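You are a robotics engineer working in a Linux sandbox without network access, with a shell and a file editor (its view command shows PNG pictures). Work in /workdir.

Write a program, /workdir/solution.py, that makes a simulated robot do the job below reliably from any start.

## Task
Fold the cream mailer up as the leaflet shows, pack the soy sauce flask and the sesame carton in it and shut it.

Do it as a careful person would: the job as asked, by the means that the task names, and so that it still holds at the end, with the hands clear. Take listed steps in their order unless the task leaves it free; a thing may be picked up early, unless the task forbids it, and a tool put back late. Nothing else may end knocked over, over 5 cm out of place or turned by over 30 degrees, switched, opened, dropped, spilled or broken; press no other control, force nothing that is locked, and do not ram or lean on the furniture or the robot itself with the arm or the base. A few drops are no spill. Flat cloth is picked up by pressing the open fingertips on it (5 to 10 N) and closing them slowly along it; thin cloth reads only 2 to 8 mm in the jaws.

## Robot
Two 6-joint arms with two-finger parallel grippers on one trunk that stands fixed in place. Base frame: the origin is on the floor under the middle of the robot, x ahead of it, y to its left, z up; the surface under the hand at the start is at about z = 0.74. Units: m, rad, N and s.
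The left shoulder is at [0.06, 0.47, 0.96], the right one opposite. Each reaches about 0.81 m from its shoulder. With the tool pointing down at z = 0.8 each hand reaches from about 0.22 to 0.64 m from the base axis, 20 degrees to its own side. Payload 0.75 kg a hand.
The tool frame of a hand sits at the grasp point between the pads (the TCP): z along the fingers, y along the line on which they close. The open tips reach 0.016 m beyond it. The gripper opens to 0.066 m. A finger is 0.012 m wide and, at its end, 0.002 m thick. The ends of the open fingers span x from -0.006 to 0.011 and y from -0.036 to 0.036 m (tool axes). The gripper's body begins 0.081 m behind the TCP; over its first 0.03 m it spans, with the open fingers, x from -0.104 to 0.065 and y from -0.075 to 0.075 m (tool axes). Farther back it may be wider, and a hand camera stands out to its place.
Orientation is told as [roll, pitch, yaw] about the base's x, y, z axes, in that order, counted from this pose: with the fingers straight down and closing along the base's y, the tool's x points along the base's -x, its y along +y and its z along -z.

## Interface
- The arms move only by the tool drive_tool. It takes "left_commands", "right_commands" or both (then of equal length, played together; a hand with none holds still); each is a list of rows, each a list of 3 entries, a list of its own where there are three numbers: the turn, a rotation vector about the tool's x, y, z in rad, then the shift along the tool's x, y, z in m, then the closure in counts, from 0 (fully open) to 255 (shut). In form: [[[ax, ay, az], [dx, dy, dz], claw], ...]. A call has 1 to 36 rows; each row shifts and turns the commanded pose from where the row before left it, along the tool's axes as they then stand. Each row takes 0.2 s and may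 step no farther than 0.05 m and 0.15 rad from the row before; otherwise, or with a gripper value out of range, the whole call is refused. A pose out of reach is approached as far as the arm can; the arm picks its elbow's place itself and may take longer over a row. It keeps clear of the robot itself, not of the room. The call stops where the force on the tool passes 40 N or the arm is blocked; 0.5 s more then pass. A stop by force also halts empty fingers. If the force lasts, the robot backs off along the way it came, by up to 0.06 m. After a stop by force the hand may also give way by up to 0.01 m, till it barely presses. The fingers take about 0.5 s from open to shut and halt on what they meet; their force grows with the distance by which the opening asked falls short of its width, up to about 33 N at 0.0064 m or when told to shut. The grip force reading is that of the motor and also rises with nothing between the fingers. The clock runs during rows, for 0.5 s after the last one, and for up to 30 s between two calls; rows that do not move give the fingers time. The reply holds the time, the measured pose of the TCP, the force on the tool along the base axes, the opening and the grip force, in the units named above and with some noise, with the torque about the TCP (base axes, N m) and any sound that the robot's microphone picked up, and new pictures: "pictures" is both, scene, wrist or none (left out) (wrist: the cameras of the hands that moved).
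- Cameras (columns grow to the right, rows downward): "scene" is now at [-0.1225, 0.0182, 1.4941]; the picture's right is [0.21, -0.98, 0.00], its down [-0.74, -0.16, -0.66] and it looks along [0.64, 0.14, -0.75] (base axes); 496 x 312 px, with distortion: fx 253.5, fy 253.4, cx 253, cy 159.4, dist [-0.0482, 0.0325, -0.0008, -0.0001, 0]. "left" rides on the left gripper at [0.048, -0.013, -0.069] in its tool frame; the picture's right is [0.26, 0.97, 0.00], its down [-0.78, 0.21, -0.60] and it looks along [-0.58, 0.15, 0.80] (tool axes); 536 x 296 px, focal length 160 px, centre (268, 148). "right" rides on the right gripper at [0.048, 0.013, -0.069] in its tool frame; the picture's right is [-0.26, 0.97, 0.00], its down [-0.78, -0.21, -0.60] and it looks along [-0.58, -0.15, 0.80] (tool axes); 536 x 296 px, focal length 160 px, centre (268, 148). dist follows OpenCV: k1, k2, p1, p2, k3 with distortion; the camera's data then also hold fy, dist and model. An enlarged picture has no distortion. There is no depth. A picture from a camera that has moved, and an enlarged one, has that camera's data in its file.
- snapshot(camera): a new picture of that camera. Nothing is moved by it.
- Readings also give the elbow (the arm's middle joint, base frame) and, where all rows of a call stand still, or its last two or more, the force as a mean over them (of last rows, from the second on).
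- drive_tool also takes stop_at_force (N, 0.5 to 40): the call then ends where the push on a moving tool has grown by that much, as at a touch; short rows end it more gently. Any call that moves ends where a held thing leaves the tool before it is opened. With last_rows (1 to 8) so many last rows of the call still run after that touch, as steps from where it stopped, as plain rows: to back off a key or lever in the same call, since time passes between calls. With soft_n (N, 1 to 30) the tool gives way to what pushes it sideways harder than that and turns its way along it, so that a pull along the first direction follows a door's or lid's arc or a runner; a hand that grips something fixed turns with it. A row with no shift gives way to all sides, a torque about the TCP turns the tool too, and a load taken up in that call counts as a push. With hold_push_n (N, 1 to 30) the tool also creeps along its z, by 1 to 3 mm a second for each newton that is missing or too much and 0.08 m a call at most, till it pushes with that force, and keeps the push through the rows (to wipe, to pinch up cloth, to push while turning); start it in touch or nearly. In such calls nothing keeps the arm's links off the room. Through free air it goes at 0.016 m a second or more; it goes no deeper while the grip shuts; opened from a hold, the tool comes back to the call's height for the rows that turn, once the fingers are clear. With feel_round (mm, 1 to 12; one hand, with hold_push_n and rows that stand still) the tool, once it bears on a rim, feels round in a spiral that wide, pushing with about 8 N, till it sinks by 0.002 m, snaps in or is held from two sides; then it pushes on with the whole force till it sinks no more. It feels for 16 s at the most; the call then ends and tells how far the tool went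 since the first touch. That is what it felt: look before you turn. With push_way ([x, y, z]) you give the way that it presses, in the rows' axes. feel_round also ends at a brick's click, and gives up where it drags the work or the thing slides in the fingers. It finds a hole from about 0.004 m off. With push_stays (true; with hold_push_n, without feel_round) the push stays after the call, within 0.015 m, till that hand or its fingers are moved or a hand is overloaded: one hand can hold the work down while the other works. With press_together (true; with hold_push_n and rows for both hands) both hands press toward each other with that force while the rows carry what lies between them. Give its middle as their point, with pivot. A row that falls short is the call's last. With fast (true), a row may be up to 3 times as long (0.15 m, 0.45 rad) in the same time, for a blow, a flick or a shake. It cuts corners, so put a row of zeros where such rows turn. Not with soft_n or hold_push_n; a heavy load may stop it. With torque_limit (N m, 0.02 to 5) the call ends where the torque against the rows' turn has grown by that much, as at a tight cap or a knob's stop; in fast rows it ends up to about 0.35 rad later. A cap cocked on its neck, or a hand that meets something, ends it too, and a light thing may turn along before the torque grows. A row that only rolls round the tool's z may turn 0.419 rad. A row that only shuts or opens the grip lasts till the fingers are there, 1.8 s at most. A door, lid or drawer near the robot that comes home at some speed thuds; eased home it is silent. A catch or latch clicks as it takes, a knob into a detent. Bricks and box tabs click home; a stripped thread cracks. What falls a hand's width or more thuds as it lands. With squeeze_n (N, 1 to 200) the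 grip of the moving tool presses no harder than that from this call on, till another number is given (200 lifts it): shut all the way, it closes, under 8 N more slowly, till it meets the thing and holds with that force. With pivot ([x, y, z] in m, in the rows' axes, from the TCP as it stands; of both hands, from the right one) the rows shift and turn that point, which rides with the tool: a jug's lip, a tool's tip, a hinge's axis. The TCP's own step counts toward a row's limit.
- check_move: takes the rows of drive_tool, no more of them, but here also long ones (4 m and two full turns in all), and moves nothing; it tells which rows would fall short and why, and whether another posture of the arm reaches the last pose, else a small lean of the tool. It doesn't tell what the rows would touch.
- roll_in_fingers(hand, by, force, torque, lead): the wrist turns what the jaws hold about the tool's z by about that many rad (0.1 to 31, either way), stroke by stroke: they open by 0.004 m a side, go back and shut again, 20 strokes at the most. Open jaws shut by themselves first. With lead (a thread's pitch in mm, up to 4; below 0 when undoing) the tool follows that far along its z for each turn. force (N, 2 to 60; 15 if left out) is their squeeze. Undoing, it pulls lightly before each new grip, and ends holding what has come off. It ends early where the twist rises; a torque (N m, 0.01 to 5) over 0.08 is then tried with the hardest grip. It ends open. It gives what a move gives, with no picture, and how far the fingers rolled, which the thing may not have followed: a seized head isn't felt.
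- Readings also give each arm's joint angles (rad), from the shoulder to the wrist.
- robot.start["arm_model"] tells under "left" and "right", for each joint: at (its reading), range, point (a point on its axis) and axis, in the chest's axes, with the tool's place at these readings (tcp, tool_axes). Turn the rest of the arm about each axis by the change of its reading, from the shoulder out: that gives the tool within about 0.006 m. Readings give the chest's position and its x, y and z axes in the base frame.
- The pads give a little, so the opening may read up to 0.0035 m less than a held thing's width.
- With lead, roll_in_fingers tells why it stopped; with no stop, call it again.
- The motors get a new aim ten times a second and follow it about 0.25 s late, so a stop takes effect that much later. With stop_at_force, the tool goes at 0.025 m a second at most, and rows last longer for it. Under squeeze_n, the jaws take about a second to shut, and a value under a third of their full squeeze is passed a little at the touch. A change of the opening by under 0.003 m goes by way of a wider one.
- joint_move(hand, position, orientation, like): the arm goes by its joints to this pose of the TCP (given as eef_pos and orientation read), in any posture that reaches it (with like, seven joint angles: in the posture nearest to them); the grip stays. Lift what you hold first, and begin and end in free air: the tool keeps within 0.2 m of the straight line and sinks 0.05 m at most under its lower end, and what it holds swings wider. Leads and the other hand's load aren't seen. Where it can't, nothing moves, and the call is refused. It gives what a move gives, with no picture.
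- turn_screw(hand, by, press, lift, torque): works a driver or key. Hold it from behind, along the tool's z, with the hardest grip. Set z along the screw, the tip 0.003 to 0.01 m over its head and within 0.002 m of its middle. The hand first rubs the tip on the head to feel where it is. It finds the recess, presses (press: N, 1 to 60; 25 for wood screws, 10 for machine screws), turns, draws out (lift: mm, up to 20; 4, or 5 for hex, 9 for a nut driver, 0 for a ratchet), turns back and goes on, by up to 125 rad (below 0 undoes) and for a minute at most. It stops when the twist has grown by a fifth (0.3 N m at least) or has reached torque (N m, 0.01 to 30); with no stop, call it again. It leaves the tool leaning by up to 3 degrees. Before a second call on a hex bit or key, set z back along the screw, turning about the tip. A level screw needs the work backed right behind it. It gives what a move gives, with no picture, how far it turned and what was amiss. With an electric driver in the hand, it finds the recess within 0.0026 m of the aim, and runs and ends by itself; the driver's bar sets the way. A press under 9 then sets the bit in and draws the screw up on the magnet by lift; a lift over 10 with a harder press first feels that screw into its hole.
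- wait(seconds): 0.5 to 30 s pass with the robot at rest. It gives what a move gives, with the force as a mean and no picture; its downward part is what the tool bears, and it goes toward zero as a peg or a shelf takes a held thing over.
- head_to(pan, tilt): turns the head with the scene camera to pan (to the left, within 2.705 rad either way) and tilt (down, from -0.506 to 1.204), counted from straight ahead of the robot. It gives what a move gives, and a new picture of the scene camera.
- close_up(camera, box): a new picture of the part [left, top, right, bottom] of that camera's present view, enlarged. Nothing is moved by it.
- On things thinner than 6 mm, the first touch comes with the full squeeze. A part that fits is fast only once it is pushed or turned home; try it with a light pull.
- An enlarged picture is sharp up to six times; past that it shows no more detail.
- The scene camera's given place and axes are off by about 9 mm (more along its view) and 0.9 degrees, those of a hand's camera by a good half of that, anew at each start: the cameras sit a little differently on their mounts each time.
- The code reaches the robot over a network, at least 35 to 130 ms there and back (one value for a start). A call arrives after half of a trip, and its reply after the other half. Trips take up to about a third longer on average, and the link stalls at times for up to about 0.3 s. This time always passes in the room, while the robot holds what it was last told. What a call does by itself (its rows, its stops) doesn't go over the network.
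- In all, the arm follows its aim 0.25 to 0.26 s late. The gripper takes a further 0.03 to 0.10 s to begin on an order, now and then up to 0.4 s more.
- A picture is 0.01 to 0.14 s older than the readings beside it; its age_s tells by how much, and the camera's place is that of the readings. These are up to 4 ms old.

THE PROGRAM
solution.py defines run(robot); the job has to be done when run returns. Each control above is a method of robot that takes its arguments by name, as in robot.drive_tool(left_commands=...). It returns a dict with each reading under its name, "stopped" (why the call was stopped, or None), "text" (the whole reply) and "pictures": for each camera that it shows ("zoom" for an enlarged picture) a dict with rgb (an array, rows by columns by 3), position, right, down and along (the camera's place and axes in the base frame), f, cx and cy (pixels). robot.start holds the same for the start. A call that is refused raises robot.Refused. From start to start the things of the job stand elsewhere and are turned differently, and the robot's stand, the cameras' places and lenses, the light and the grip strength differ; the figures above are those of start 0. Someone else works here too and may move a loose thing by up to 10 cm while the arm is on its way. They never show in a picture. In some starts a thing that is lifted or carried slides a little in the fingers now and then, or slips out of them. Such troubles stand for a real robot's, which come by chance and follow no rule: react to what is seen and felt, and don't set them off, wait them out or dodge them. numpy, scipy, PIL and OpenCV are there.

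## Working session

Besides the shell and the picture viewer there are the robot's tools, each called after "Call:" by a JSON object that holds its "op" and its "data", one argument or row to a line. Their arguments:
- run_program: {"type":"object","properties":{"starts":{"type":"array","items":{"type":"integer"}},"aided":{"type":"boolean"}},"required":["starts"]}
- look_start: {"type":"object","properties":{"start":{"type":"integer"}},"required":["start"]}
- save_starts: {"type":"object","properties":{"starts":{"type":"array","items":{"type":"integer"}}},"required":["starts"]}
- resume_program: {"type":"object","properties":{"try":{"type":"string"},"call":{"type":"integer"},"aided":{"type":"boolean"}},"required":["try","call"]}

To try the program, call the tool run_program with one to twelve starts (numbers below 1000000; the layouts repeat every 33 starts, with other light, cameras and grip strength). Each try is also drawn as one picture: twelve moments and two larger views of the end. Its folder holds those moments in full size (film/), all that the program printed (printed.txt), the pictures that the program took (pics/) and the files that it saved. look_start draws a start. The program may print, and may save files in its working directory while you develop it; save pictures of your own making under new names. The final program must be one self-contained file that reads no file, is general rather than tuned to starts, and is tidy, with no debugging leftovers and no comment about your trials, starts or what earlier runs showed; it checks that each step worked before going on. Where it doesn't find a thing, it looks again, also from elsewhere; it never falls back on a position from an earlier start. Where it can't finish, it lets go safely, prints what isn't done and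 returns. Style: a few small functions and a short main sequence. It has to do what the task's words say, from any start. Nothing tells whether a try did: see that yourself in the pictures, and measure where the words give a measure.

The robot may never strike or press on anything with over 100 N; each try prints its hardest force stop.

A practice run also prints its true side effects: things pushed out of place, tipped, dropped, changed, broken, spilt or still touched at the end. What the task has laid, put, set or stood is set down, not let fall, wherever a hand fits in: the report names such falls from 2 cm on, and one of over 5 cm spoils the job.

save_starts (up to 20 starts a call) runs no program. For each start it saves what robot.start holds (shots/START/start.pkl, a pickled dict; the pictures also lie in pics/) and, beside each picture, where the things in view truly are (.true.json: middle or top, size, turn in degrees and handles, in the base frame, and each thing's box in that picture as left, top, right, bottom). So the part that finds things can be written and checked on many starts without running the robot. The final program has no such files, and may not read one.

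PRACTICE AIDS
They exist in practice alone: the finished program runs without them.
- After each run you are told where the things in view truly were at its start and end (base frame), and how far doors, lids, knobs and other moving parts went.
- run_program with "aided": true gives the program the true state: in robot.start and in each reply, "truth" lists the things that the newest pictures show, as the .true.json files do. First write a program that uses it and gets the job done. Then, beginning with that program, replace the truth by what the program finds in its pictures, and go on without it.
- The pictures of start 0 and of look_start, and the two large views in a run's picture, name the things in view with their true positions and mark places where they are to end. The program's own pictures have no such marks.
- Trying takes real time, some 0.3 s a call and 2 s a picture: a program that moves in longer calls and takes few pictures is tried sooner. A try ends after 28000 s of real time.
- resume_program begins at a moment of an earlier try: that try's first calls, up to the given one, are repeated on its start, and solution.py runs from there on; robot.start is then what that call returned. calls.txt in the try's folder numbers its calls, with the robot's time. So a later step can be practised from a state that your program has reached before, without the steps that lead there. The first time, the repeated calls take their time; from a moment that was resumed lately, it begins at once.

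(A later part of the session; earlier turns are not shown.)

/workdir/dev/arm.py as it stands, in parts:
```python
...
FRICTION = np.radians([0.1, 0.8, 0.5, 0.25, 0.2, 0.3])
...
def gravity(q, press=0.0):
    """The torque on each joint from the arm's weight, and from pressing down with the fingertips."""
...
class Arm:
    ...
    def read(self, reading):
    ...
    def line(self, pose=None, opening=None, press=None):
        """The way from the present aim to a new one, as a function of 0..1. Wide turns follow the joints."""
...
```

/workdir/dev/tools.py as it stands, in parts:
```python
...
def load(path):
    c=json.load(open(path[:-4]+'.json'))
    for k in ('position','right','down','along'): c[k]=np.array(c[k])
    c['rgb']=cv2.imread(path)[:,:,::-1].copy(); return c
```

```bash
cd /workdir && cat dev/vision.py dev/calib.py dev/geo.py dev/maps.py dev/dry.py v.py; cat runs/046_start1/printed.txt; cat runs/046_start1/calls.txt | tail -40
```

```text
# ---------------------------------------------------------------- cameras

class Camera:
    """A picture with the pose and lens that it was taken with."""

    def __init__(self, picture, pose=None):
        self.rgb = picture['rgb']
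        self.size = np.array(self.rgb.shape[1::-1])
        self.focal = np.array([picture['f'], picture.get('fy', picture['f'])])
        self.centre = np.array([picture['cx'], picture['cy']])
        self.dist = picture.get('dist')
        axes = np.column_stack([picture['right'], picture['down'], picture['along']])
        self.pose = frame(Rotation.from_matrix(axes).as_matrix(), picture['position']) if pose is None else pose

    def project(self, points, pose=None):
        pose = self.pose if pose is None else pose
        d = (np.asarray(points, float) - pose[:3, 3]) @ pose[:3, :3]
        xy = d[..., :2] / np.maximum(d[..., 2:], 0.01)
        if self.dist is not None:
            r2 = np.minimum((xy ** 2).sum(-1, keepdims=True), 3)
            xy = xy * (1 + self.dist[0] * r2 + self.dist[1] * r2 ** 2)
        return xy * self.focal + self.centre

    def sees(self, pixels, margin=3):
        return np.all((pixels > margin) & (pixels < self.size - 1 - margin), -1)

    def sample(self, pixels):
        return cv2.remap(self.rgb.astype(np.float32), np.float32(pixels), None, cv2.INTER_LINEAR)


def find_edges(camera, pose, points, tangents, outward, reach):
    """Where the card's bright edge lies near each model point: pixels, their normals, and which were found."""
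    pixels = camera.project(points, pose)
    along = camera.project(points + 0.001 * tangents, pose) - pixels
    normals = along[:, ::-1] * (-1, 1) / np.maximum(np.linalg.norm(along, axis=1, keepdims=True), 1e-9)
    normals *= np.sign(((camera.project(points + 0.001 * outward, pose) - pixels) * normals).sum(1, keepdims=True))
    steps = np.arange(-reach - 3, reach + 3.01, 0.5)
    colours = camera.sample(pixels[:, None] + steps[None, :, None] * normals[:, None])
    drop = cv2.GaussianBlur(colours[:, :-2, 2] - colours[:, 2:, 2], (5, 1), 1.0)
    k, i = drop[:, 5:-5].argmax(1) + 5, np.arange(len(points))
    before, peak, after = drop[i, k - 1], drop[i, k], drop[i, k + 1]
    offset = steps[k + 1] + 0.5 * np.clip(0.5 * (before - after) / np.minimum(before - 2 * peak + after, -1e-6), -1, 1)
    found = pixels + offset[:, None] * normals
    beyond = colours[i, np.minimum(k + 7, len(steps) - 1)].max(1)
    return found, normals, (peak > 10) & (beyond > 45) & camera.sees(found)


def flat_rim(T):
    """The flat blank's edge points, their tangents and outward normals, for the mailer pose T."""
    points = apply(T, [(*p, CARD) for _, p, _ in RIM])
    outward = np.array([(*n, 0) for _, _, n in RIM]) @ T[:3, :3].T
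    return points, np.cross(UP, outward), outward


def fit_rim(cameras, model, x, spread, reaches):
    """Adjust the parameters x so that the model's edges lie on those in the pictures.

    model(x) gives, for each picture, the camera's pose and the edge points, tangents and normals.
    Returns x and, for each picture, how many points fit."""
    origin = np.array(x, float)
    for reach in reaches:
        found = [find_edges(c, *m, reach) for c, m in zip(cameras, model(x))]

        def misses(x):
            return [((c.project(m[1][ok], m[0]) - pixels[ok]) * normals[ok]).sum(1)
                    for c, m, (pixels, normals, ok) in zip(cameras, model(x), found)]

        def costs(x):
            miss = np.concatenate(misses(x)) / (reach / 5)
            return np.r_[np.sign(miss) * np.sqrt(np.log1p(miss ** 2)), (x - origin) / spread]

        x = least_squares(costs, x, x_scale=spread, max_nfev=8).x
    return x, [int((np.abs(m) < 0.8).sum()) for m in misses(x)]


def nudged(pose, x):
    return frame(turn(x[3:6]) @ pose[:3, :3], pose[:3, 3] + x[:3])


def locate_camera(camera, mailer):
    """The pose of a hand camera that sees the flat blank, and how many edge points fit it."""
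    rim, best = flat_rim(mailer), (0, camera.pose)
    for guess in np.r_[np.zeros((1, 3)), 0.06 * np.eye(3), -0.06 * np.eye(3)]:
        x, (count,) = fit_rim([camera], lambda x: [(nudged(camera.pose, x), *rim)], np.r_[0, 0, 0, guess],
                              np.array([0.01] * 3 + [0.04] * 3), (20, 12, 8, 5, 3, 2))
        if count > best[0]:
            best = count, nudged(camera.pose, x)
    return best


# ---------------------------------------------------------------- finding the blank, calibrating

def top_view(camera, corner, size, pixel, height):
    """The picture laid out on a level plane: rows run along x, columns along y, from `corner`."""
    x, y = np.meshgrid(*(c + np.arange(0, s, pixel) for c, s in zip(corner, size)), indexing='ij')
    pixels = camera.project(np.dstack([x, y, np.full_like(x, height)]))
    return camera.sample(pixels), camera.sees(pixels, 0)


def search_blank(camera, pixel=0.004, radius=0.34):
    """The flat blank's best rough pose in a wide picture."""
    corner = np.array([-0.2, -0.8])
    view, seen = top_view(camera, corner, (1.3, 1.7), pixel, TABLE + CARD)
    bright = np.log(np.maximum(view[..., 2], 0.45 * np.percentile(view[seen][:, 2], 97)))
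    best = -np.inf, None
    for heading in np.radians(np.arange(-90, 91, 2)):
        points, _, outward = flat_rim(planar(radius, radius, heading))
        kernel = np.zeros((int(2 * radius / pixel),) * 2, np.float32)
        for sign in (1, -1):
            np.add.at(kernel, tuple(np.round((points - sign * 0.006 * outward)[:, :2] / pixel).astype(int).T), sign)
        score = cv2.matchTemplate(np.float32(bright), kernel, cv2.TM_CCORR)
        if score.max() > best[0]:
            best = score.max(), planar(*(corner + radius + pixel * np.array(np.unravel_index(score.argmax(), score.shape))), heading)
    return best[1]


def heading_of(T):
    return np.arctan2(T[1, 0], T[0, 0])


def zoom(rig, name, wide, points, margin=4):
    """An enlarged picture of the points, by the camera that took `wide`."""
    pixels = wide.project(points)
    low, high = pixels.min(0) - margin, pixels.max(0) + margin
    size = np.minimum(wide.size * max(((high - low) / wide.size).max(), 1 / 6), wide.size)
    low = np.clip((low + high - size) / 2, 0, wide.size - size)
    return Camera(rig.robot.close_up(camera=name, box=np.r_[low, low + size].astype(int).tolist())['pictures']['zoom'], wide.pose)


def find_blank(rig):
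    """Aim the head at the blank and find its pose. It then serves to correct the scene camera's tilt and height."""
    wide = Camera(rig.robot.snapshot(camera='scene')['pictures']['scene'])
    mailer = search_blank(wide)
    d = mailer[:3, 3] - (0, 0.1, 0) - wide.pose[:3, 3]
    wide = Camera(rig.robot.head_to(pan=float(np.arctan2(d[1], d[0])), tilt=float(np.arctan2(-d[2], np.hypot(d[0], d[1]))))['pictures']['scene'])
    mailer = search_blank(wide)
    x, _ = fit_rim([wide], lambda x: [(wide.pose, *flat_rim(planar(*x)))], np.r_[mailer[:2, 3], heading_of(mailer)],
                   np.array([0.01, 0.01, 0.03]), (5, 3, 2))
    mailer = planar(*x)
    rim = flat_rim(mailer)
    close = zoom(rig, 'scene', wide, rim[0])
    x, (count,) = fit_rim([close], lambda x: [(nudged(wide.pose, x), *rim)], np.zeros(6), np.array([0.01] * 3 + [0.02] * 3), (8, 5, 3, 2))
    print('blank', mailer[:2, 3], np.degrees(heading_of(mailer)), count, x)
    if count < 0.5 * len(RIM):
        raise Failed('the flat mailer was not found')
    wide.pose = nudged(wide.pose, x)
    rig.scene = wide
    return mailer


def viewpoints(arm, mailer):
    """Varied poses from which the hand's camera sees the blank."""
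    centre = mailer[:3, 3]
    toward = unit((centre - arm.shoulder) * (1, 1, 0))
    across = np.cross(UP, toward)
    for lean, sway, roll, height in ((0.1, 0, 0, 0.10), (0.2, 0.5, -1.2, 0.07), (0.0, -0.5, 1.2, 0.07), (0.5, 0.45, 1.5, 0.07),
                                     (0.5, -0.45, -1.5, 0.07), (-0.2, 0, 0.7, 0.13), (0.35, 0, -0.5, 0.06)):
        along = unit(np.tan(lean) * toward + np.tan(sway) * across - UP)
        T = tool(centre + height * UP + 0.04 * toward, along, rz(roll) @ -toward)
        while not arm.postures(shifted(T, 0.03 * toward)):
            T = shifted(T, -0.01 * toward)
        yield T


def calibrate(rig, arm, mailer):
    """Find the arm's joint zeros and its camera's seat from pictures of the flat blank."""
    views = []
    for T in viewpoints(arm, mailer):
        rig.jump(arm, T, max(arm.postures(T), key=lambda q: q[4]))
        camera = Camera(rig.robot.snapshot(camera=arm.name)['pictures'][arm.name])
        count, pose = locate_camera(camera, mailer)
        print(arm.name, np.degrees(arm.q).round(), count)
        if count > 60:
            views.append((arm.q, camera, pose))
    if len(views) < 4:
        raise Failed(f'the {arm.name} hand does not see the mailer')
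    spread = np.r_[np.radians([1.5, 1, 1, 4, 2, 4]), [0.01] * 3, [0.004] * 3, [0.01] * 3]

    def costs(errors):
        misses = [np.linalg.inv(pose) @ arm.camera_at(q, errors) for q, _, pose in views]
        return np.concatenate([np.r_[m[:3, 3] / 0.0006, rotvec(m[:3, :3]) / 0.003] for m in misses] + [errors / spread])

    fit = least_squares(costs, np.zeros(15), x_scale=spread, loss='soft_l1')
    arm.errors = fit.x
    arm.aim = arm.pose
    print(np.degrees(fit.x[:6]), fit.x[6:12] * 1000, np.degrees(fit.x[12:]), np.sqrt(np.mean(fit.fun[:-15] ** 2)))


def park(rig, arm):
    T = tool((0.30, 0.45 * arm.side, 1.0), -UP, (-1, 0, 0))
    rig.jump(arm, T, max(arm.postures(T), key=lambda q: q[4]))

exec(open('/workdir/dev/lib.py').read())
from scipy.spatial import ConvexHull
import itertools
def box(x,y,z): return np.array(list(itertools.product(x,y,z)),float)
def pieces(width, side=1):
    P={}
    for n,s in (('f+',1),('f-',-1)):
        w=width/2
        P[n]=np.array([(x,s*(w+d),0) for x in(-0.006,0.006) for d in(0,0.002)]+[(x,s*(w+d),-0.09) for x in(-0.026,0.026) for d in(0,0.036)])
    P['rail']=box((-0.028,0.028),(-0.075,0.075),(-0.097,-0.125))
    P['motor']=box((-0.03,0.03),(-0.035,0.035),(-0.125,-0.24))
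    P['d405']=box((-0.104,-0.028),(-0.024,0.024),(-0.10,-0.15))
    P['cam']=box((0.028,0.065),(-0.013*side-0.016,-0.013*side+0.016),(-0.083,-0.115))
    return P
_c={}
def hulls(width,side):
    k=(round(width,3),side)
    if k not in _c: _c[k]={n:(p,np.unique(ConvexHull(p).equations.round(6),axis=0)) for n,p in pieces(*k).items()}
    return _c[k]
GRID={}
for n,(_,_,_,o) in PANELS.items():
    o=np.array(o); lo,hi=o.min(0),o.max(0)
    g=[(x,y) for x in np.arange(lo[0],hi[0],0.005) for y in np.arange(lo[1],hi[1],0.005) if within(o,(x,y))]
    for a,b in zip(o,np.roll(o,-1,0)):
        g+=[a+t*(b-a) for t in np.linspace(0,1,2+int(np.linalg.norm(b-a)/0.003))]
    GRID[n]=np.c_[np.array(g),np.full(len(g),CARD/2)]
def clear(T,width,angles,side=1,limit=0.008):
    "T in mailer frame -> {(piece,panel): mm} under limit"
    F=folded(angles); inv=np.linalg.inv(T); out={}
    for pn,(p,eq) in hulls(width,side).items():
        z=apply(T,p)[:,2].min()
        if z<limit: out[pn+'/table']=round(z*1000)
        for n,g in GRID.items():
            q=apply(inv@F[n],g); d=(q@eq[:,:3].T+eq[:,3]).max(1).min()-CARD/2
            if d<limit: out[pn+'/'+n]=round(d*1000)
    return out
def render(angles,hands,eye=(-0.5,0.45,0.5),at=(0,0.03,0.06),f=700,size=(420,340),label=''):
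    z=unit(np.array(at)-eye); x=unit(np.cross(z,UP)); y=np.cross(z,x); R=np.c_[x,y,z]
    W,H=size; img=np.full((H,W,3),(110,140,170),np.uint8); zb=np.full((H,W),9.0)
    uu,vv=np.meshgrid((np.arange(W)-W/2)/f,(np.arange(H)-H/2)/f)
    def poly(P,col,edge=True):
        d=(P-eye)@R; uv=np.round(d[:,:2]/d[:,2:]*f+(W/2,H/2)).astype(np.int32)
        n=sum(np.cross(d[i]-d[0],d[i+1]-d[0]) for i in range(1,len(d)-1)); n=unit(n)
        m=np.zeros((H,W),np.uint8); cv2.fillPoly(m,[uv],1)
        if edge: cv2.polylines(m,[uv],True,2)
        dep=(n@d[0])/(n[0]*uu+n[1]*vv+n[2]+1e-9); dep=np.clip(dep,d[:,2].min(),d[:,2].max())
        ok=(m>0)&(dep<zb); zb[ok]=dep[ok]
        img[ok]=np.array(col)*(0.55+0.45*abs(n@unit((0.3,0.6,0.7)))); img[ok&(m==2)]=40
    F=folded(angles)
    for n,p in PANELS.items(): poly(apply(F[n],[(*q,CARD/2) for q in p[3]]),(215,240,250))
    for T,w,side in hands:
        for pn,p in pieces(w,side).items():
            h=ConvexHull(p)
            for s in h.simplices: poly(apply(T,p[s]),(200,120,90) if side>0 else (90,120,220),False)
    cv2.putText(img,label,(3,14),0,0.45,(0,0,0),1)
    return img
def sheet(ims,cols=3,out='/tmp/a.png'):
    ims=list(ims)+[ims[0]*0]*(-len(ims)%cols)
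    cv2.imwrite(out,np.vstack([np.hstack(ims[i:i+cols]) for i in range(0,len(ims),cols)]))
def overlay(img,cam,T,w,side,col=(0,255,0)):
    for pn,p in pieces(w,side).items():
        uv=cam.project(apply(T,p)); cv2.polylines(img,[cv2.convexHull(np.int32(np.round(uv)))],True,col,1)
exec(open('/workdir/dev/geo.py').read())
exec(open('/workdir/dev/fold.py').read())
SH={'left':np.array([0.06,0.47,0.96]),'right':np.array([0.06,-0.47,0.96])}
def ease(side,T):
    "margin in deg-like units"
    sh=SH[side]; qs=inverse(sh,T)
    if not qs: return -9,'r'
    q=qs[0]; span=np.linalg.norm(T[:3,3]-T[:3,2]*WRIST_TO_TIP-sh)
    lim=np.degrees(np.minimum(q-LOW,HIGH-q))
    c=[(np.degrees(q[4])-10,'s'),((0.596-span)*1000,'r')]+[(l,str(i)) for i,l in enumerate(lim)]
    return min(c)
def table(needs,xs=np.arange(0.32,0.47,0.03),ys=np.arange(0.10,0.29,0.03),hs=(-30,-20,-10,0,10,20,30)):
    print('      '+' | '.join(('h=%d'%h).center(5*len(ys)-1) for h in hs)); print('      '+' | '.join(' '.join('%4.2f'%y for y in ys) for h in hs))
    for x in xs[::-1]:
        row=[]
        for h in hs:
            r=[]
            for y in ys:
                M=planar(x,y,np.radians(h)); e=min((*ease(s,M@T),s[0].upper()) for s,T in needs)
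                r.append('%2d%s%s'%(e[0],e[2],e[1]) if e[0]>0 else '  %s%s'%(e[2].lower(),e[1]))
            row.append(' '.join(r))
        print('%.2f  '%x+' | '.join(row))
I=np.eye(4)
def rollkeys(s): return [(s,roll_grip(s,*a)[0]) for a in ((34,14),(66,22),(91,50),(91,95),(89,125),(89,145))]+[(s,wall_grip(I,s,0.04,0.02)[0]),(s,wall_grip(I,s,0.01,0.02)[0])]
def earkeys(s,B=I): return [(s,B@ear_push(s,e,80,a)) for e in('back','front') for a in(-28,20,70,110,155)]
"offline dry run of solution.py: kinematics only.  python3 dev/dry.py"
import sys,pickle,json,glob,itertools
import numpy as np
src=open('/workdir/solution.py').read()
exec(src)
TRACE=[]; CLOCK=[0.0]; TAG=['']
_t=Arm.target
def target(self,T,o,p):
    r=_t(self,T,o,p)
    q=self.posture(T)
    if TRACE and TRACE[-1][0]==self.name and np.abs(q-TRACE[-1][3]).max()>0.45: print('!! fast joint',TAG[0],self.name,np.degrees(q).round())
    TRACE.append((self.name,T,o,q,TAG[0])); return r
Arm.target=target
def play(self,rows,**kw):
    n=max(len(r) for r in rows.values()); CLOCK[0]+=0.2*n+0.6*np.ceil(n/36)
    for a in rows:
        for t in rows[a]:
            r=a.row(*t)
            if np.linalg.norm(r[0])>0.15 or np.linalg.norm(r[1])>0.05: print('!! long row',TAG[0],a.name,np.linalg.norm(r[0]),np.linalg.norm(r[1]))
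        a.q=a.posture(a.aim); a.width=a.opening+0.003
Rig.play=play
def jump(self,arm,T,posture=None):
    arm.q=arm.posture(T) if posture is None else posture; arm.command=arm.q; arm.aim=T; CLOCK[0]+=2.5
Rig.jump=jump
class Fake:
    start={'t':0,'text':''}
    def close_up(self,**k): return None
    def wait(self,seconds): CLOCK[0]+=seconds
def show(rig,M,label='',**k):
    TAG[0]=label; print('  %.0fs'%CLOCK[0],label,*[np.degrees(a.q).round().astype(int) for a in rig.arms]); return None
def look(rig,M,label=''):
    show(rig,M,label); rig.angles={n:80 for n in PANELS}; return M
def true_pose(rep): return np.eye(4)
def dump(*a,**k): pass
Arm.read=lambda s,r:None
run(Fake())
print('time',CLOCK[0])
corners=np.array(list(itertools.product((-0.028,0.028),(-0.075,0.075),(-0.097,-0.125)))+list(itertools.product((-0.104,),(-0.024,0.024),(-0.1,-0.15)))+list(itertools.product((0.065,),(-0.03,0.03),(-0.083,-0.115)))+list(itertools.product((-0.035,0.035),(-0.035,0.035),(-0.24,))))
seen=set()
for n,T,o,q,tag in TRACE:
    P=apply(T,corners)
    if P[:,2].min()<TABLE+0.006 and (tag,n,'t') not in seen: seen.add((tag,n,'t')); print('!! table',tag,n,P[:,2].min()-TABLE)
    if ((P[:,0]<0.19)&(P[:,2]<0.845)).any() and (tag,n,'p') not in seen: seen.add((tag,n,'p')); print('!! platform',tag,n)
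"view log pictures of the last (or given) run: v.py [run] [o] idx..."
import sys,os
exec(open('/workdir/dev/geo.py').read())
a=sys.argv[1:]
run=a.pop(0) if a and a[0].startswith('runs') else max(glob.glob('/workdir/runs/*'),key=os.path.getmtime)
ov=bool(a and a[0]=='o' and a.pop(0))
LOG=pickle.load(open(run+'/log.pkl','rb'))
ims=[]
for i in (map(int,a) if a else range(len(LOG))):
    e=LOG[i]; cam=Camera.__new__(Camera); cam.__dict__.update(e['cam']); img=cam.rgb[...,::-1].copy()
    if ov:
        for h in e['hands']: overlay(img,cam,*h)
    cv2.putText(img,f"{i} {e['label']}",(3,14),0,0.5,(0,0,255),1); ims.append(img)
sheet(ims,3 if len(ims)>4 else 2)
0 start |  @376,176,742 -11/0 Lfe=90 Linner=100 Louter=90 Ltop=81 Lbe=90 front=87 back=86 | L [-18  97  27] R [  15 -282  164]
1 aloft |  @354,122,815 9/1 Lfe=90 Linner=100 Louter=90 Ltop=81 Lbe=90 front=87 back=86 Rfe=-7 | L [-21  96  27] R [ -51 -223   88]
2 back ear |  @358,124,815 11/1 Lfe=90 Rbe=146 Linner=100 Louter=90 Ltop=81 Lbe=90 back=86 front=87 Rfe=-7 | L [-19  97  27] R [ 41 -61  39]
3 ear done |  @358,123,815 10/1 Lfe=90 Linner=100 Louter=90 Ltop=81 Lbe=90 front=87 Rbe=87 back=86 | L [-21  96  27] R [  22 -165  109]
4 front ear |  @355,121,814 9/1 Lfe=90 Rfe=145 Linner=100 Louter=90 Ltop=81 Lbe=90 Rbe=87 front=87 back=86 | L [-21  95  27] R [-33 -64  38]
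5 ear done |  @355,122,814 9/1 Lfe=90 Linner=100 Louter=90 Ltop=81 Lbe=90 front=87 Rfe=86 | L [-21  96  27] R [ -20 -163  107]
6 under |  @357,124,814 10/1 Lfe=90 Linner=100 Louter=90 Ltop=80 Lbe=90 front=87 back=86 Rfe=85 | L [-19  97  27] R [ -21 -217  -30]
7 down |  @354,126,746 11/2 Lfe=90 Linner=99 Louter=90 Rinner=6 Ltop=82 Lbe=90 Rtop=7 Router=41 front=87 Rfe=85 Rbe=87 | L [-21  96  27] R [ -24 -180   87]
[[ 1.     -0.0039  0.      0.0001]
 [ 0.0039  1.      0.     -0.0007]
 [ 0.      0.      1.      0.    ]
 [ 0.      0.      0.      1.    ]]
STATE down.pkl t 301.7
8 145 |  @354,130,741 11/0 Lfe=90 Rtop=99 Linner=99 Louter=90 Ltop=81 Rfe=90 Rinner=13 Router=90 Lbe=90 Rbe=90 front=87 | L [-20  99  26] R [-14 -82  55]
9 deep |  @355,130,741 11/0 Lfe=90 Rinner=39 Linner=99 Louter=90 Rtop=99 Rfe=90 Router=90 Ltop=81 Rbe=90 Lbe=90 front=87 back=86 | L [-20  99  26] R [-10 -76  35]
10 0.03 |  @355,131,741 11/0 Lfe=90 Rinner=52 Rfe=90 Linner=99 Louter=90 Router=90 Rtop=99 Ltop=82 Rbe=90 Lbe=90 front=87 | L [-20 100  26] R [-11 -80  32]
0.0298 [ 5.6 12.6 -2.2]
11 0.022 |  @355,130,741 11/0 Lfe=90 Rfe=90 Rinner=61 Router=90 Linner=99 Louter=90 Rtop=99 Ltop=82 Rbe=90 Lbe=90 front=87 | L [-20  99  26] R [-11 -84  32]
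0.0226 [ 5.5 11.8  0.3]
12 0.016 |  @354,130,741 11/0 Lfe=90 Rfe=89 Rinner=68 Router=89 Linner=99 Louter=90 Rtop=94 Ltop=82 Rbe=89 Lbe=90 front=87 | L [-20  99  26] R [-12 -86  32]
0.0198 [ 5.  12.5 -0.4]
13 0.011 |  @354,129,742 10/0 Lfe=90 Rfe=89 Rinner=74 Router=89 Linner=99 Louter=90 Rtop=91 Ltop=82 Rbe=89 Lbe=90 front=87 | L [-20  99  26] R [-13 -87  33]
0.0185 [ 4.2 12.2  0.5]
14 shut |  @354,129,742 10/0 Lfe=90 Rfe=89 Rinner=74 Router=89 Linner=99 Louter=90 Rtop=90 Ltop=82 Rbe=89 Lbe=90 front=87 | L [-20  98  26] R [-13 -88  33]
0.0184 [ 5.8 10.7  0.3]
STATE state.pkl t 313.4
15 open |  @352,127,742 10/0 Lfe=90 Linner=99 Louter=90 Ltop=82 Rinner=39 Lbe=90 Rtop=56 Rfe=86 Router=50 front=87 Rbe=87 | L [-22  97  26] R [-13 -92 108]
135 256.7 s close_up
136 257.8 s drive_tool
137 259.1 s drive_tool
138 259.1 s close_up
139 260.5 s drive_tool
140 260.6 s close_up
141 262.9 s drive_tool
142 262.9 s close_up
143 264.9 s drive_tool
144 264.9 s close_up
145 271.5 s drive_tool
146 271.5 s close_up
147 279.1 s wait
148 281.3 s drive_tool
149 281.4 s close_up
150 286.5 s drive_tool
151 286.5 s close_up
152 294.1 s wait
153 296.3 s drive_tool
154 296.4 s close_up
155 299.4 s drive_tool
156 299.4 s close_up
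157 301.7 s drive_tool
158 301.8 s close_up
159 305.4 s drive_tool
160 305.5 s close_up
161 307.4 s drive_tool
162 307.5 s close_up
163 308.4 s drive_tool
164 308.5 s close_up
165 309.5 s drive_tool
166 309.6 s close_up
167 311.1 s drive_tool
168 311.1 s close_up
169 312.1 s drive_tool
170 312.2 s close_up
171 313.4 s drive_tool
172 313.4 s close_up
173 315.4 s drive_tool
174 315.5 s close_up
```

```bash
cd /workdir && cat runs/044_start1/printed.txt | cut -c1-220; cat > /tmp/d.py <<'E'
exec(open('/workdir/dev/lib.py').read())
import pickle,sys
D=pickle.load(open(sys.argv[1]+'/data.pkl','rb'))
np.set_printoptions(precision=1,suppress=True,linewidth=200)
for n,c,q,f,t,p,l in D[-int(sys.argv[3]):]:
    if n==sys.argv[2]: print(np.degrees(q),np.degrees(c-q),np.degrees(l),f,p)
E
python3 /tmp/d.py runs/046_start1 right 50; cat dev/lib.py
```

```text
0 start |  @374,175,742 -10/0 Rfe=-7 Rbe=-11 front=87 Lfe=90 Louter=41 | L [-90  50 132] R [  -2 -190    3]
1 50 |  @374,175,744 -10/1 Ltop=37 Lfe=91 Louter=90 Linner=13 Lbe=90 Rfe=-7 Rbe=-11 front=87 back=85 | L [-26  87  70] R [  -2 -186    3]
2 145 |  @375,175,742 -10/0 Lfe=91 Ltop=99 Louter=90 Linner=42 Lbe=90 Rfe=-7 Rbe=-10 front=87 back=86 | L [-22  87  44] R [  -2 -186    3]
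3 deep |  @376,175,742 -10/0 Linner=49 Lfe=90 Louter=90 Ltop=99 Lbe=90 front=87 Rfe=-7 Rbe=-10 back=86 | L [-14  80  21] R [  -2 -186    3]
STOP stopped in row 2 (left hand): the held thing left the tool; the commanded pose is now the measured one
4 0.03 |  @377,175,741 -11/0 Lfe=90 Linner=60 Louter=90 Ltop=99 Lbe=90 front=87 Rfe=-7 Rbe=-10 back=86 | L [-13  86  21] R [  -1 -187    4]
0.0281 [ 3.8 -2.  -2.7]
5 0.022 |  @378,173,743 -11/1 Lfe=89 Linner=73 Louter=89 Ltop=91 Lbe=89 Rfe=-7 Rbe=-10 front=87 back=86 | L [-11  87  25] R [  -1 -187    4]
0.0233 [ 4.8 -2.9 -4.6]
6 0.016 |  @378,172,742 -11/1 Lfe=89 Linner=92 Louter=89 Ltop=78 Lbe=89 Rfe=-7 Rbe=-10 front=87 back=86 | L [-11  89  26] R [  -1 -186    4]
0.0174 [ 3.6 -4.2 -4.5]
STOP stopped in row 2 (left hand): the held thing left the tool; the commanded pose is now the measured one
7 0.011 |  @377,171,741 -11/0 Lfe=90 Linner=99 Louter=90 Ltop=80 Lbe=90 Rfe=-7 Rbe=-10 front=87 back=86 | L [-13  92  25] R [  -1 -186    4]
0.0107 [ 4.4 -3.4 -4. ]
8 shut |  @377,171,742 -11/0 Lfe=90 Linner=100 Louter=90 Ltop=81 Lbe=90 Rfe=-7 Rbe=-10 front=87 back=86 | L [-13  92  26] R [  -1 -186    4] heard: click, click
0.0083 [ 1.5 -1.8  0.5]
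STATE state.pkl t 260.5
9 open |  @377,171,741 -11/0 Lfe=90 Louter=90 Linner=98 Ltop=81 Lbe=90 Rfe=-7 Rbe=-10 front=87 back=86 | L [-13  93  26] R [  -1 -186    4]
10 shut |  @377,172,742 -11/0 Lfe=90 Linner=99 Louter=90 Ltop=82 Lbe=90 Rfe=-7 Rbe=-10 front=87 back=86 | L [-13  93  26] R [  -1 -186    5]
0.008
11 open |  @377,172,741 -11/0 Ltop=82 Linner=98 Lfe=90 Louter=90 Rfe=-7 Rbe=-10 Lbe=90 front=87 | L [-11  93 107] R [  -1 -186    5]
[ 46.4  10.5 106.8  20.8  41.8 -39.7] [-0.1 -0.5  0.  -0.3  0.5 -0.1] [-0.1 -0.8  0.5 -0.   0.2 -0.3] [ 4.3  4.6 -1.3] 0.0
[ 46.4  10.5 106.9  20.9  41.9 -39.9] [-0.1 -0.5 -0.1 -0.4  0.3  0.1] [-0.1 -0.8  0.5 -0.   0.2 -0.3] [ 4.5  4.5 -2.2] 0.0
[ 47.1  40.1  85.9  88.8  29.1 -21.8] [ 0.1  0.6 -0.8  0.1 -0.4 -0.3] [ 0.1  0.8 -0.5 -0.2 -0.2  0.3] [-5.3 -7.   1.9] 0.0
[ 34.9  25.1  97.1  75.9  46.6 -15.7] [-0.1 -0.7 -0.2 -0.5  0.4  0. ] [-0.1 -0.8  0.5 -0.2  0.2  0.3] [ 4.9  5.  -2.3] 0.0
[ 46.7  38.9  88.5  80.6  45.4 -16.5] [ 0.6  0.5 -0.6 -0.2  0.4 -0. ] [ 0.1  0.8 -0.5 -0.2  0.2  0.3] [-4.4 -6.6  2.1] 0.0
[ 37.   20.5 105.9  79.5  46.3 -20.5] [-0.1 -1.  -0.  -0.8  0.5  0.4] [-0.1 -0.8  0.5 -0.2  0.2  0.3] [ 5.   5.2 -2.9] 0.0
[ 33.1  34.3 121.7 119.6  43.8 -71.1] [ 0.2  0.5 -0.6 -0.2 -0.1  0.1] [ 0.1  0.8 -0.5  0.2 -0.2  0.3] [-4.4 -2.8  2.5] 0.0
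[ 38.9  28.9 118.2 116.3  38.5 -59.5] [ 0.   0.4 -0.6 -0.3 -0.1  0. ] [ 0.1  0.6 -0.5  0.2 -0.2  0.3] [-3.8 -4.5  1.5] 0.0
[59.4 40.  81.4  4.5 31.1 56.4] [ 0.8  0.7 -0.2 -0.4  0.6 -0.1] [ 0.1  0.8 -0.5 -0.2  0.2  0.3] [-2.5 -6.4  4.2] 0.0
[ 64.   53.1  57.2 -10.4  58.6  64.9] [ 0.2  0.4 -0.1 -0.  -0.3 -0.1] [ 0.1  0.8 -0.5 -0.2  0.2  0.3] [ -6.1 -12.    4.2] 0.0
[ 63.7  52.2  59.5 -10.5  56.9  64.9] [-0.1 -1.2  0.4  0.   0.  -0.5] [-0.1 -0.8  0.5 -0.2 -0.2  0. ] [ 5.6 12.6 -2.2] 0.0
[ 63.5  51.6  60.5 -10.4  56.6  64.4] [-0.1 -1.4  0.8 -0.1 -0.3 -0.3] [-0.1 -0.8  0.5 -0.2 -0.2 -0.2] [ 5.5 11.8  0.3] 0.0
[ 63.4  50.9  62.1 -10.3  55.5  65. ] [-0.1 -1.1  0.4 -0.3  0.1 -1.1] [-0.1 -0.8  0.5 -0.2 -0.2 -0.3] [ 5.  12.5 -0.4] 0.0
[ 63.4  50.4  62.9 -10.4  55.1  65.3] [-0.3 -1.1  0.5 -0.3  0.1 -1.3] [-0.1 -0.8  0.5 -0.2 -0.2 -0.3] [ 4.2 12.2  0.5] 0.0
[ 63.4  50.3  62.9 -10.4  55.1  65.2] [-0.3 -1.   0.4 -0.3  0.1 -1.3] [-0.1 -0.8  0.5 -0.2 -0.2 -0.3] [ 5.8 10.7  0.3] 0.0
[63.1 44.1 59.6 -9.4 65.1 62.1] [-0.1 -1.5 -0.7  0.4  0.3 -0.7] [-0.1 -0.8 -0.5  0.2  0.2 -0.3] [ 0.2 -0.3 -3.7] 0.0
import sys,pickle,json,glob
exec(''.join(open('/workdir/dev/'+f+'.py').read() for f in('head','model','vision','arm','calib')))
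np.set_printoptions(precision=4,suppress=True,linewidth=200)
```

```bash
cd /workdir && python3 v.py runs/046_start1 o 7 8 9 11 13 14
```

```text
(no output)
```

View /tmp/a.png

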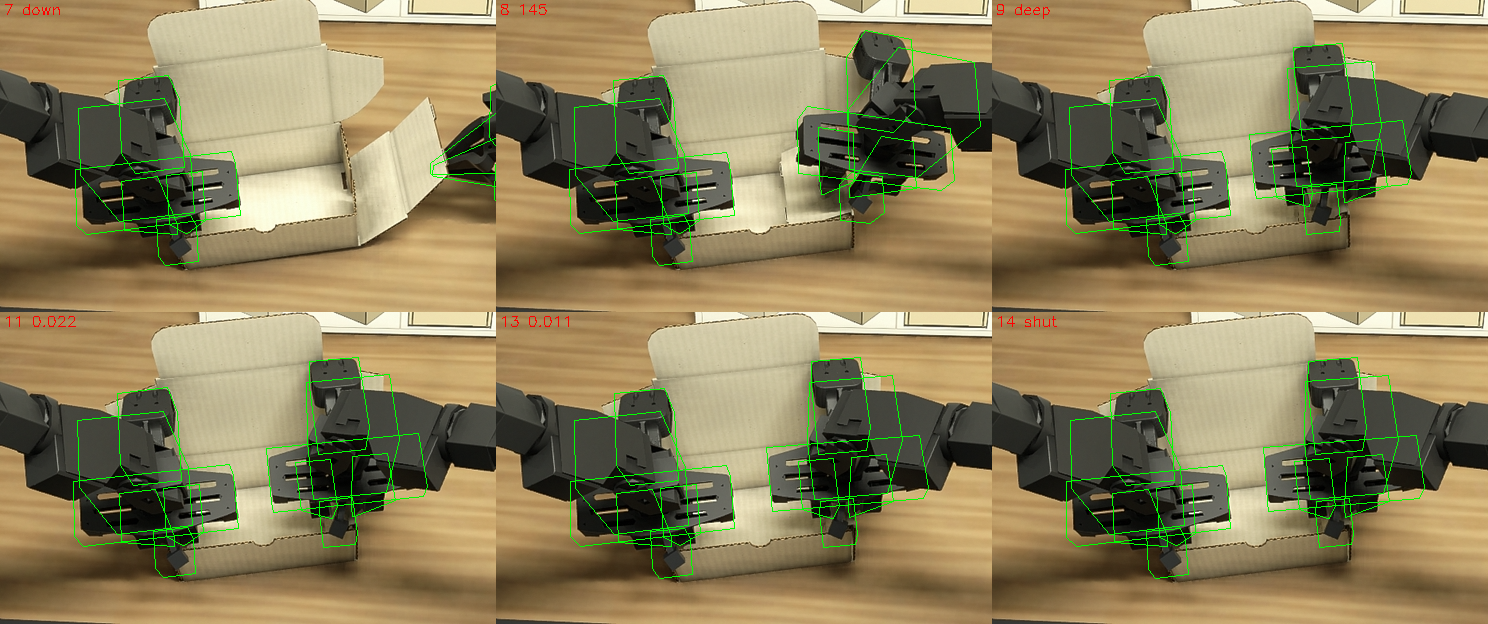

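```bash
cd /workdir && cat > /tmp/d2.py <<'E'
exec(open('/workdir/dev/lib.py').read())
import pickle,sys,glob
np.set_printoptions(precision=2,suppress=True,linewidth=200)
import matplotlib
E
python3 /tmp/d2.py; cat > /tmp/d2.py <<'E'
exec(open('/workdir/dev/lib.py').read())
import pickle,sys,glob
np.set_printoptions(precision=2,suppress=True,linewidth=200)
rows={'left':[],'right':[]}
for f in sorted(glob.glob('runs/*/data.pkl')):
    D=pickle.load(open(f,'rb')); last={}
    for e in D:
        if len(e)<7: continue
        n,c,q,fo,t,p,l=e
        if n in last and not p:
            dq=q-last[n]
            rows[n].append((np.degrees(c-q),np.degrees(l),gravity(q),np.degrees(dq),np.degrees(q)))
        last[n]=q
img=np.full((800,1500,3),255,np.uint8)
for a,n in enumerate(rows):
    r=np.array(rows[n]); print(n,len(r))
    for j in range(1,5):
        ok=(np.abs(r[:,3,j])>1.5)&(np.abs(np.abs(r[:,1,j])-np.degrees(FRICTION[j]))<0.01)
        e,l,g=r[ok,0,j],np.sign(r[ok,1,j]),r[ok,2,j]
        f=least_squares(lambda x:x[0]*l+x[1]*g-e,[0.5,0],loss='cauchy',f_scale=0.15)
        f2=least_squares(lambda x:x[0]*l+x[1]*g+x[2]+x[3]*l*np.abs(g)-e,[0.5,0,0,0],loss='cauchy',f_scale=0.15)
        print(j,ok.sum(),f.x.round(3),np.median(np.abs(f.fun)).round(2),f2.x.round(3),np.median(np.abs(f2.fun)).round(2),'g range',g.min().round(1),g.max().round(1))
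        for ee,ll,gg in zip(e,l,g):
            x=int((j-1)*375+187+170*gg/max(np.abs(g).max(),0.01)); y=int(a*400+200-ee*70)
            cv2.circle(img,(x,y),2,(0,0,255) if ll>0 else (255,0,0),-1)
        for yy in(-2,-1,0,1,2): cv2.line(img,((j-1)*375+10,a*400+200-70*yy),(j*375-10,a*400+200-70*yy),(200,200,200))
        cv2.line(img,((j-1)*375+187,a*400+20),((j-1)*375+187,a*400+380),(200,200,200))
cv2.imwrite('/tmp/a.png',img)
E
python3 /tmp/d2.py
```

```text
left 303
1 211 [ 0.78 -0.13] 0.15 [ 0.51 -0.21  0.51  0.05] 0.13 g range 3.0 8.4
2 195 [ 0.33 -0.12] 0.15 [ 0.42 -0.04 -0.18 -0.03] 0.16 g range 0.5 3.3
3 222 [ 0.27 -0.54] 0.19 [ 0.17 -0.36 -0.12  0.15] 0.18 g range -0.4 0.4
4 221 [ 0.22 -0.09] 0.16 [ 0.19 -0.34 -0.12  0.13] 0.15 g range -0.7 0.3
right 475
1 25 [ 0.99 -0.06] 0.68 [ 1.23 -0.07 -0.18  0.01] 0.72 g range 6.4 9.6
2 34 [ 0.33 -0.07] 0.21 [ 0.66 -0.08  0.03 -0.1 ] 0.2 g range 2.1 3.9
3 24 [0.1  0.37] 0.3 [-0.52 -0.19 -0.04  2.31] 0.26 g range -0.4 0.2
4 26 [ 0.27 -0.12] 0.15 [ 0.33 -0.13 -0.01 -0.23] 0.18 g range -0.7 0.4Traceback (most recent call last):
  File "/tmp/d2.py", line 4, in <module>
    import matplotlib
ModuleNotFoundError: No module named 'matplotlib'
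```

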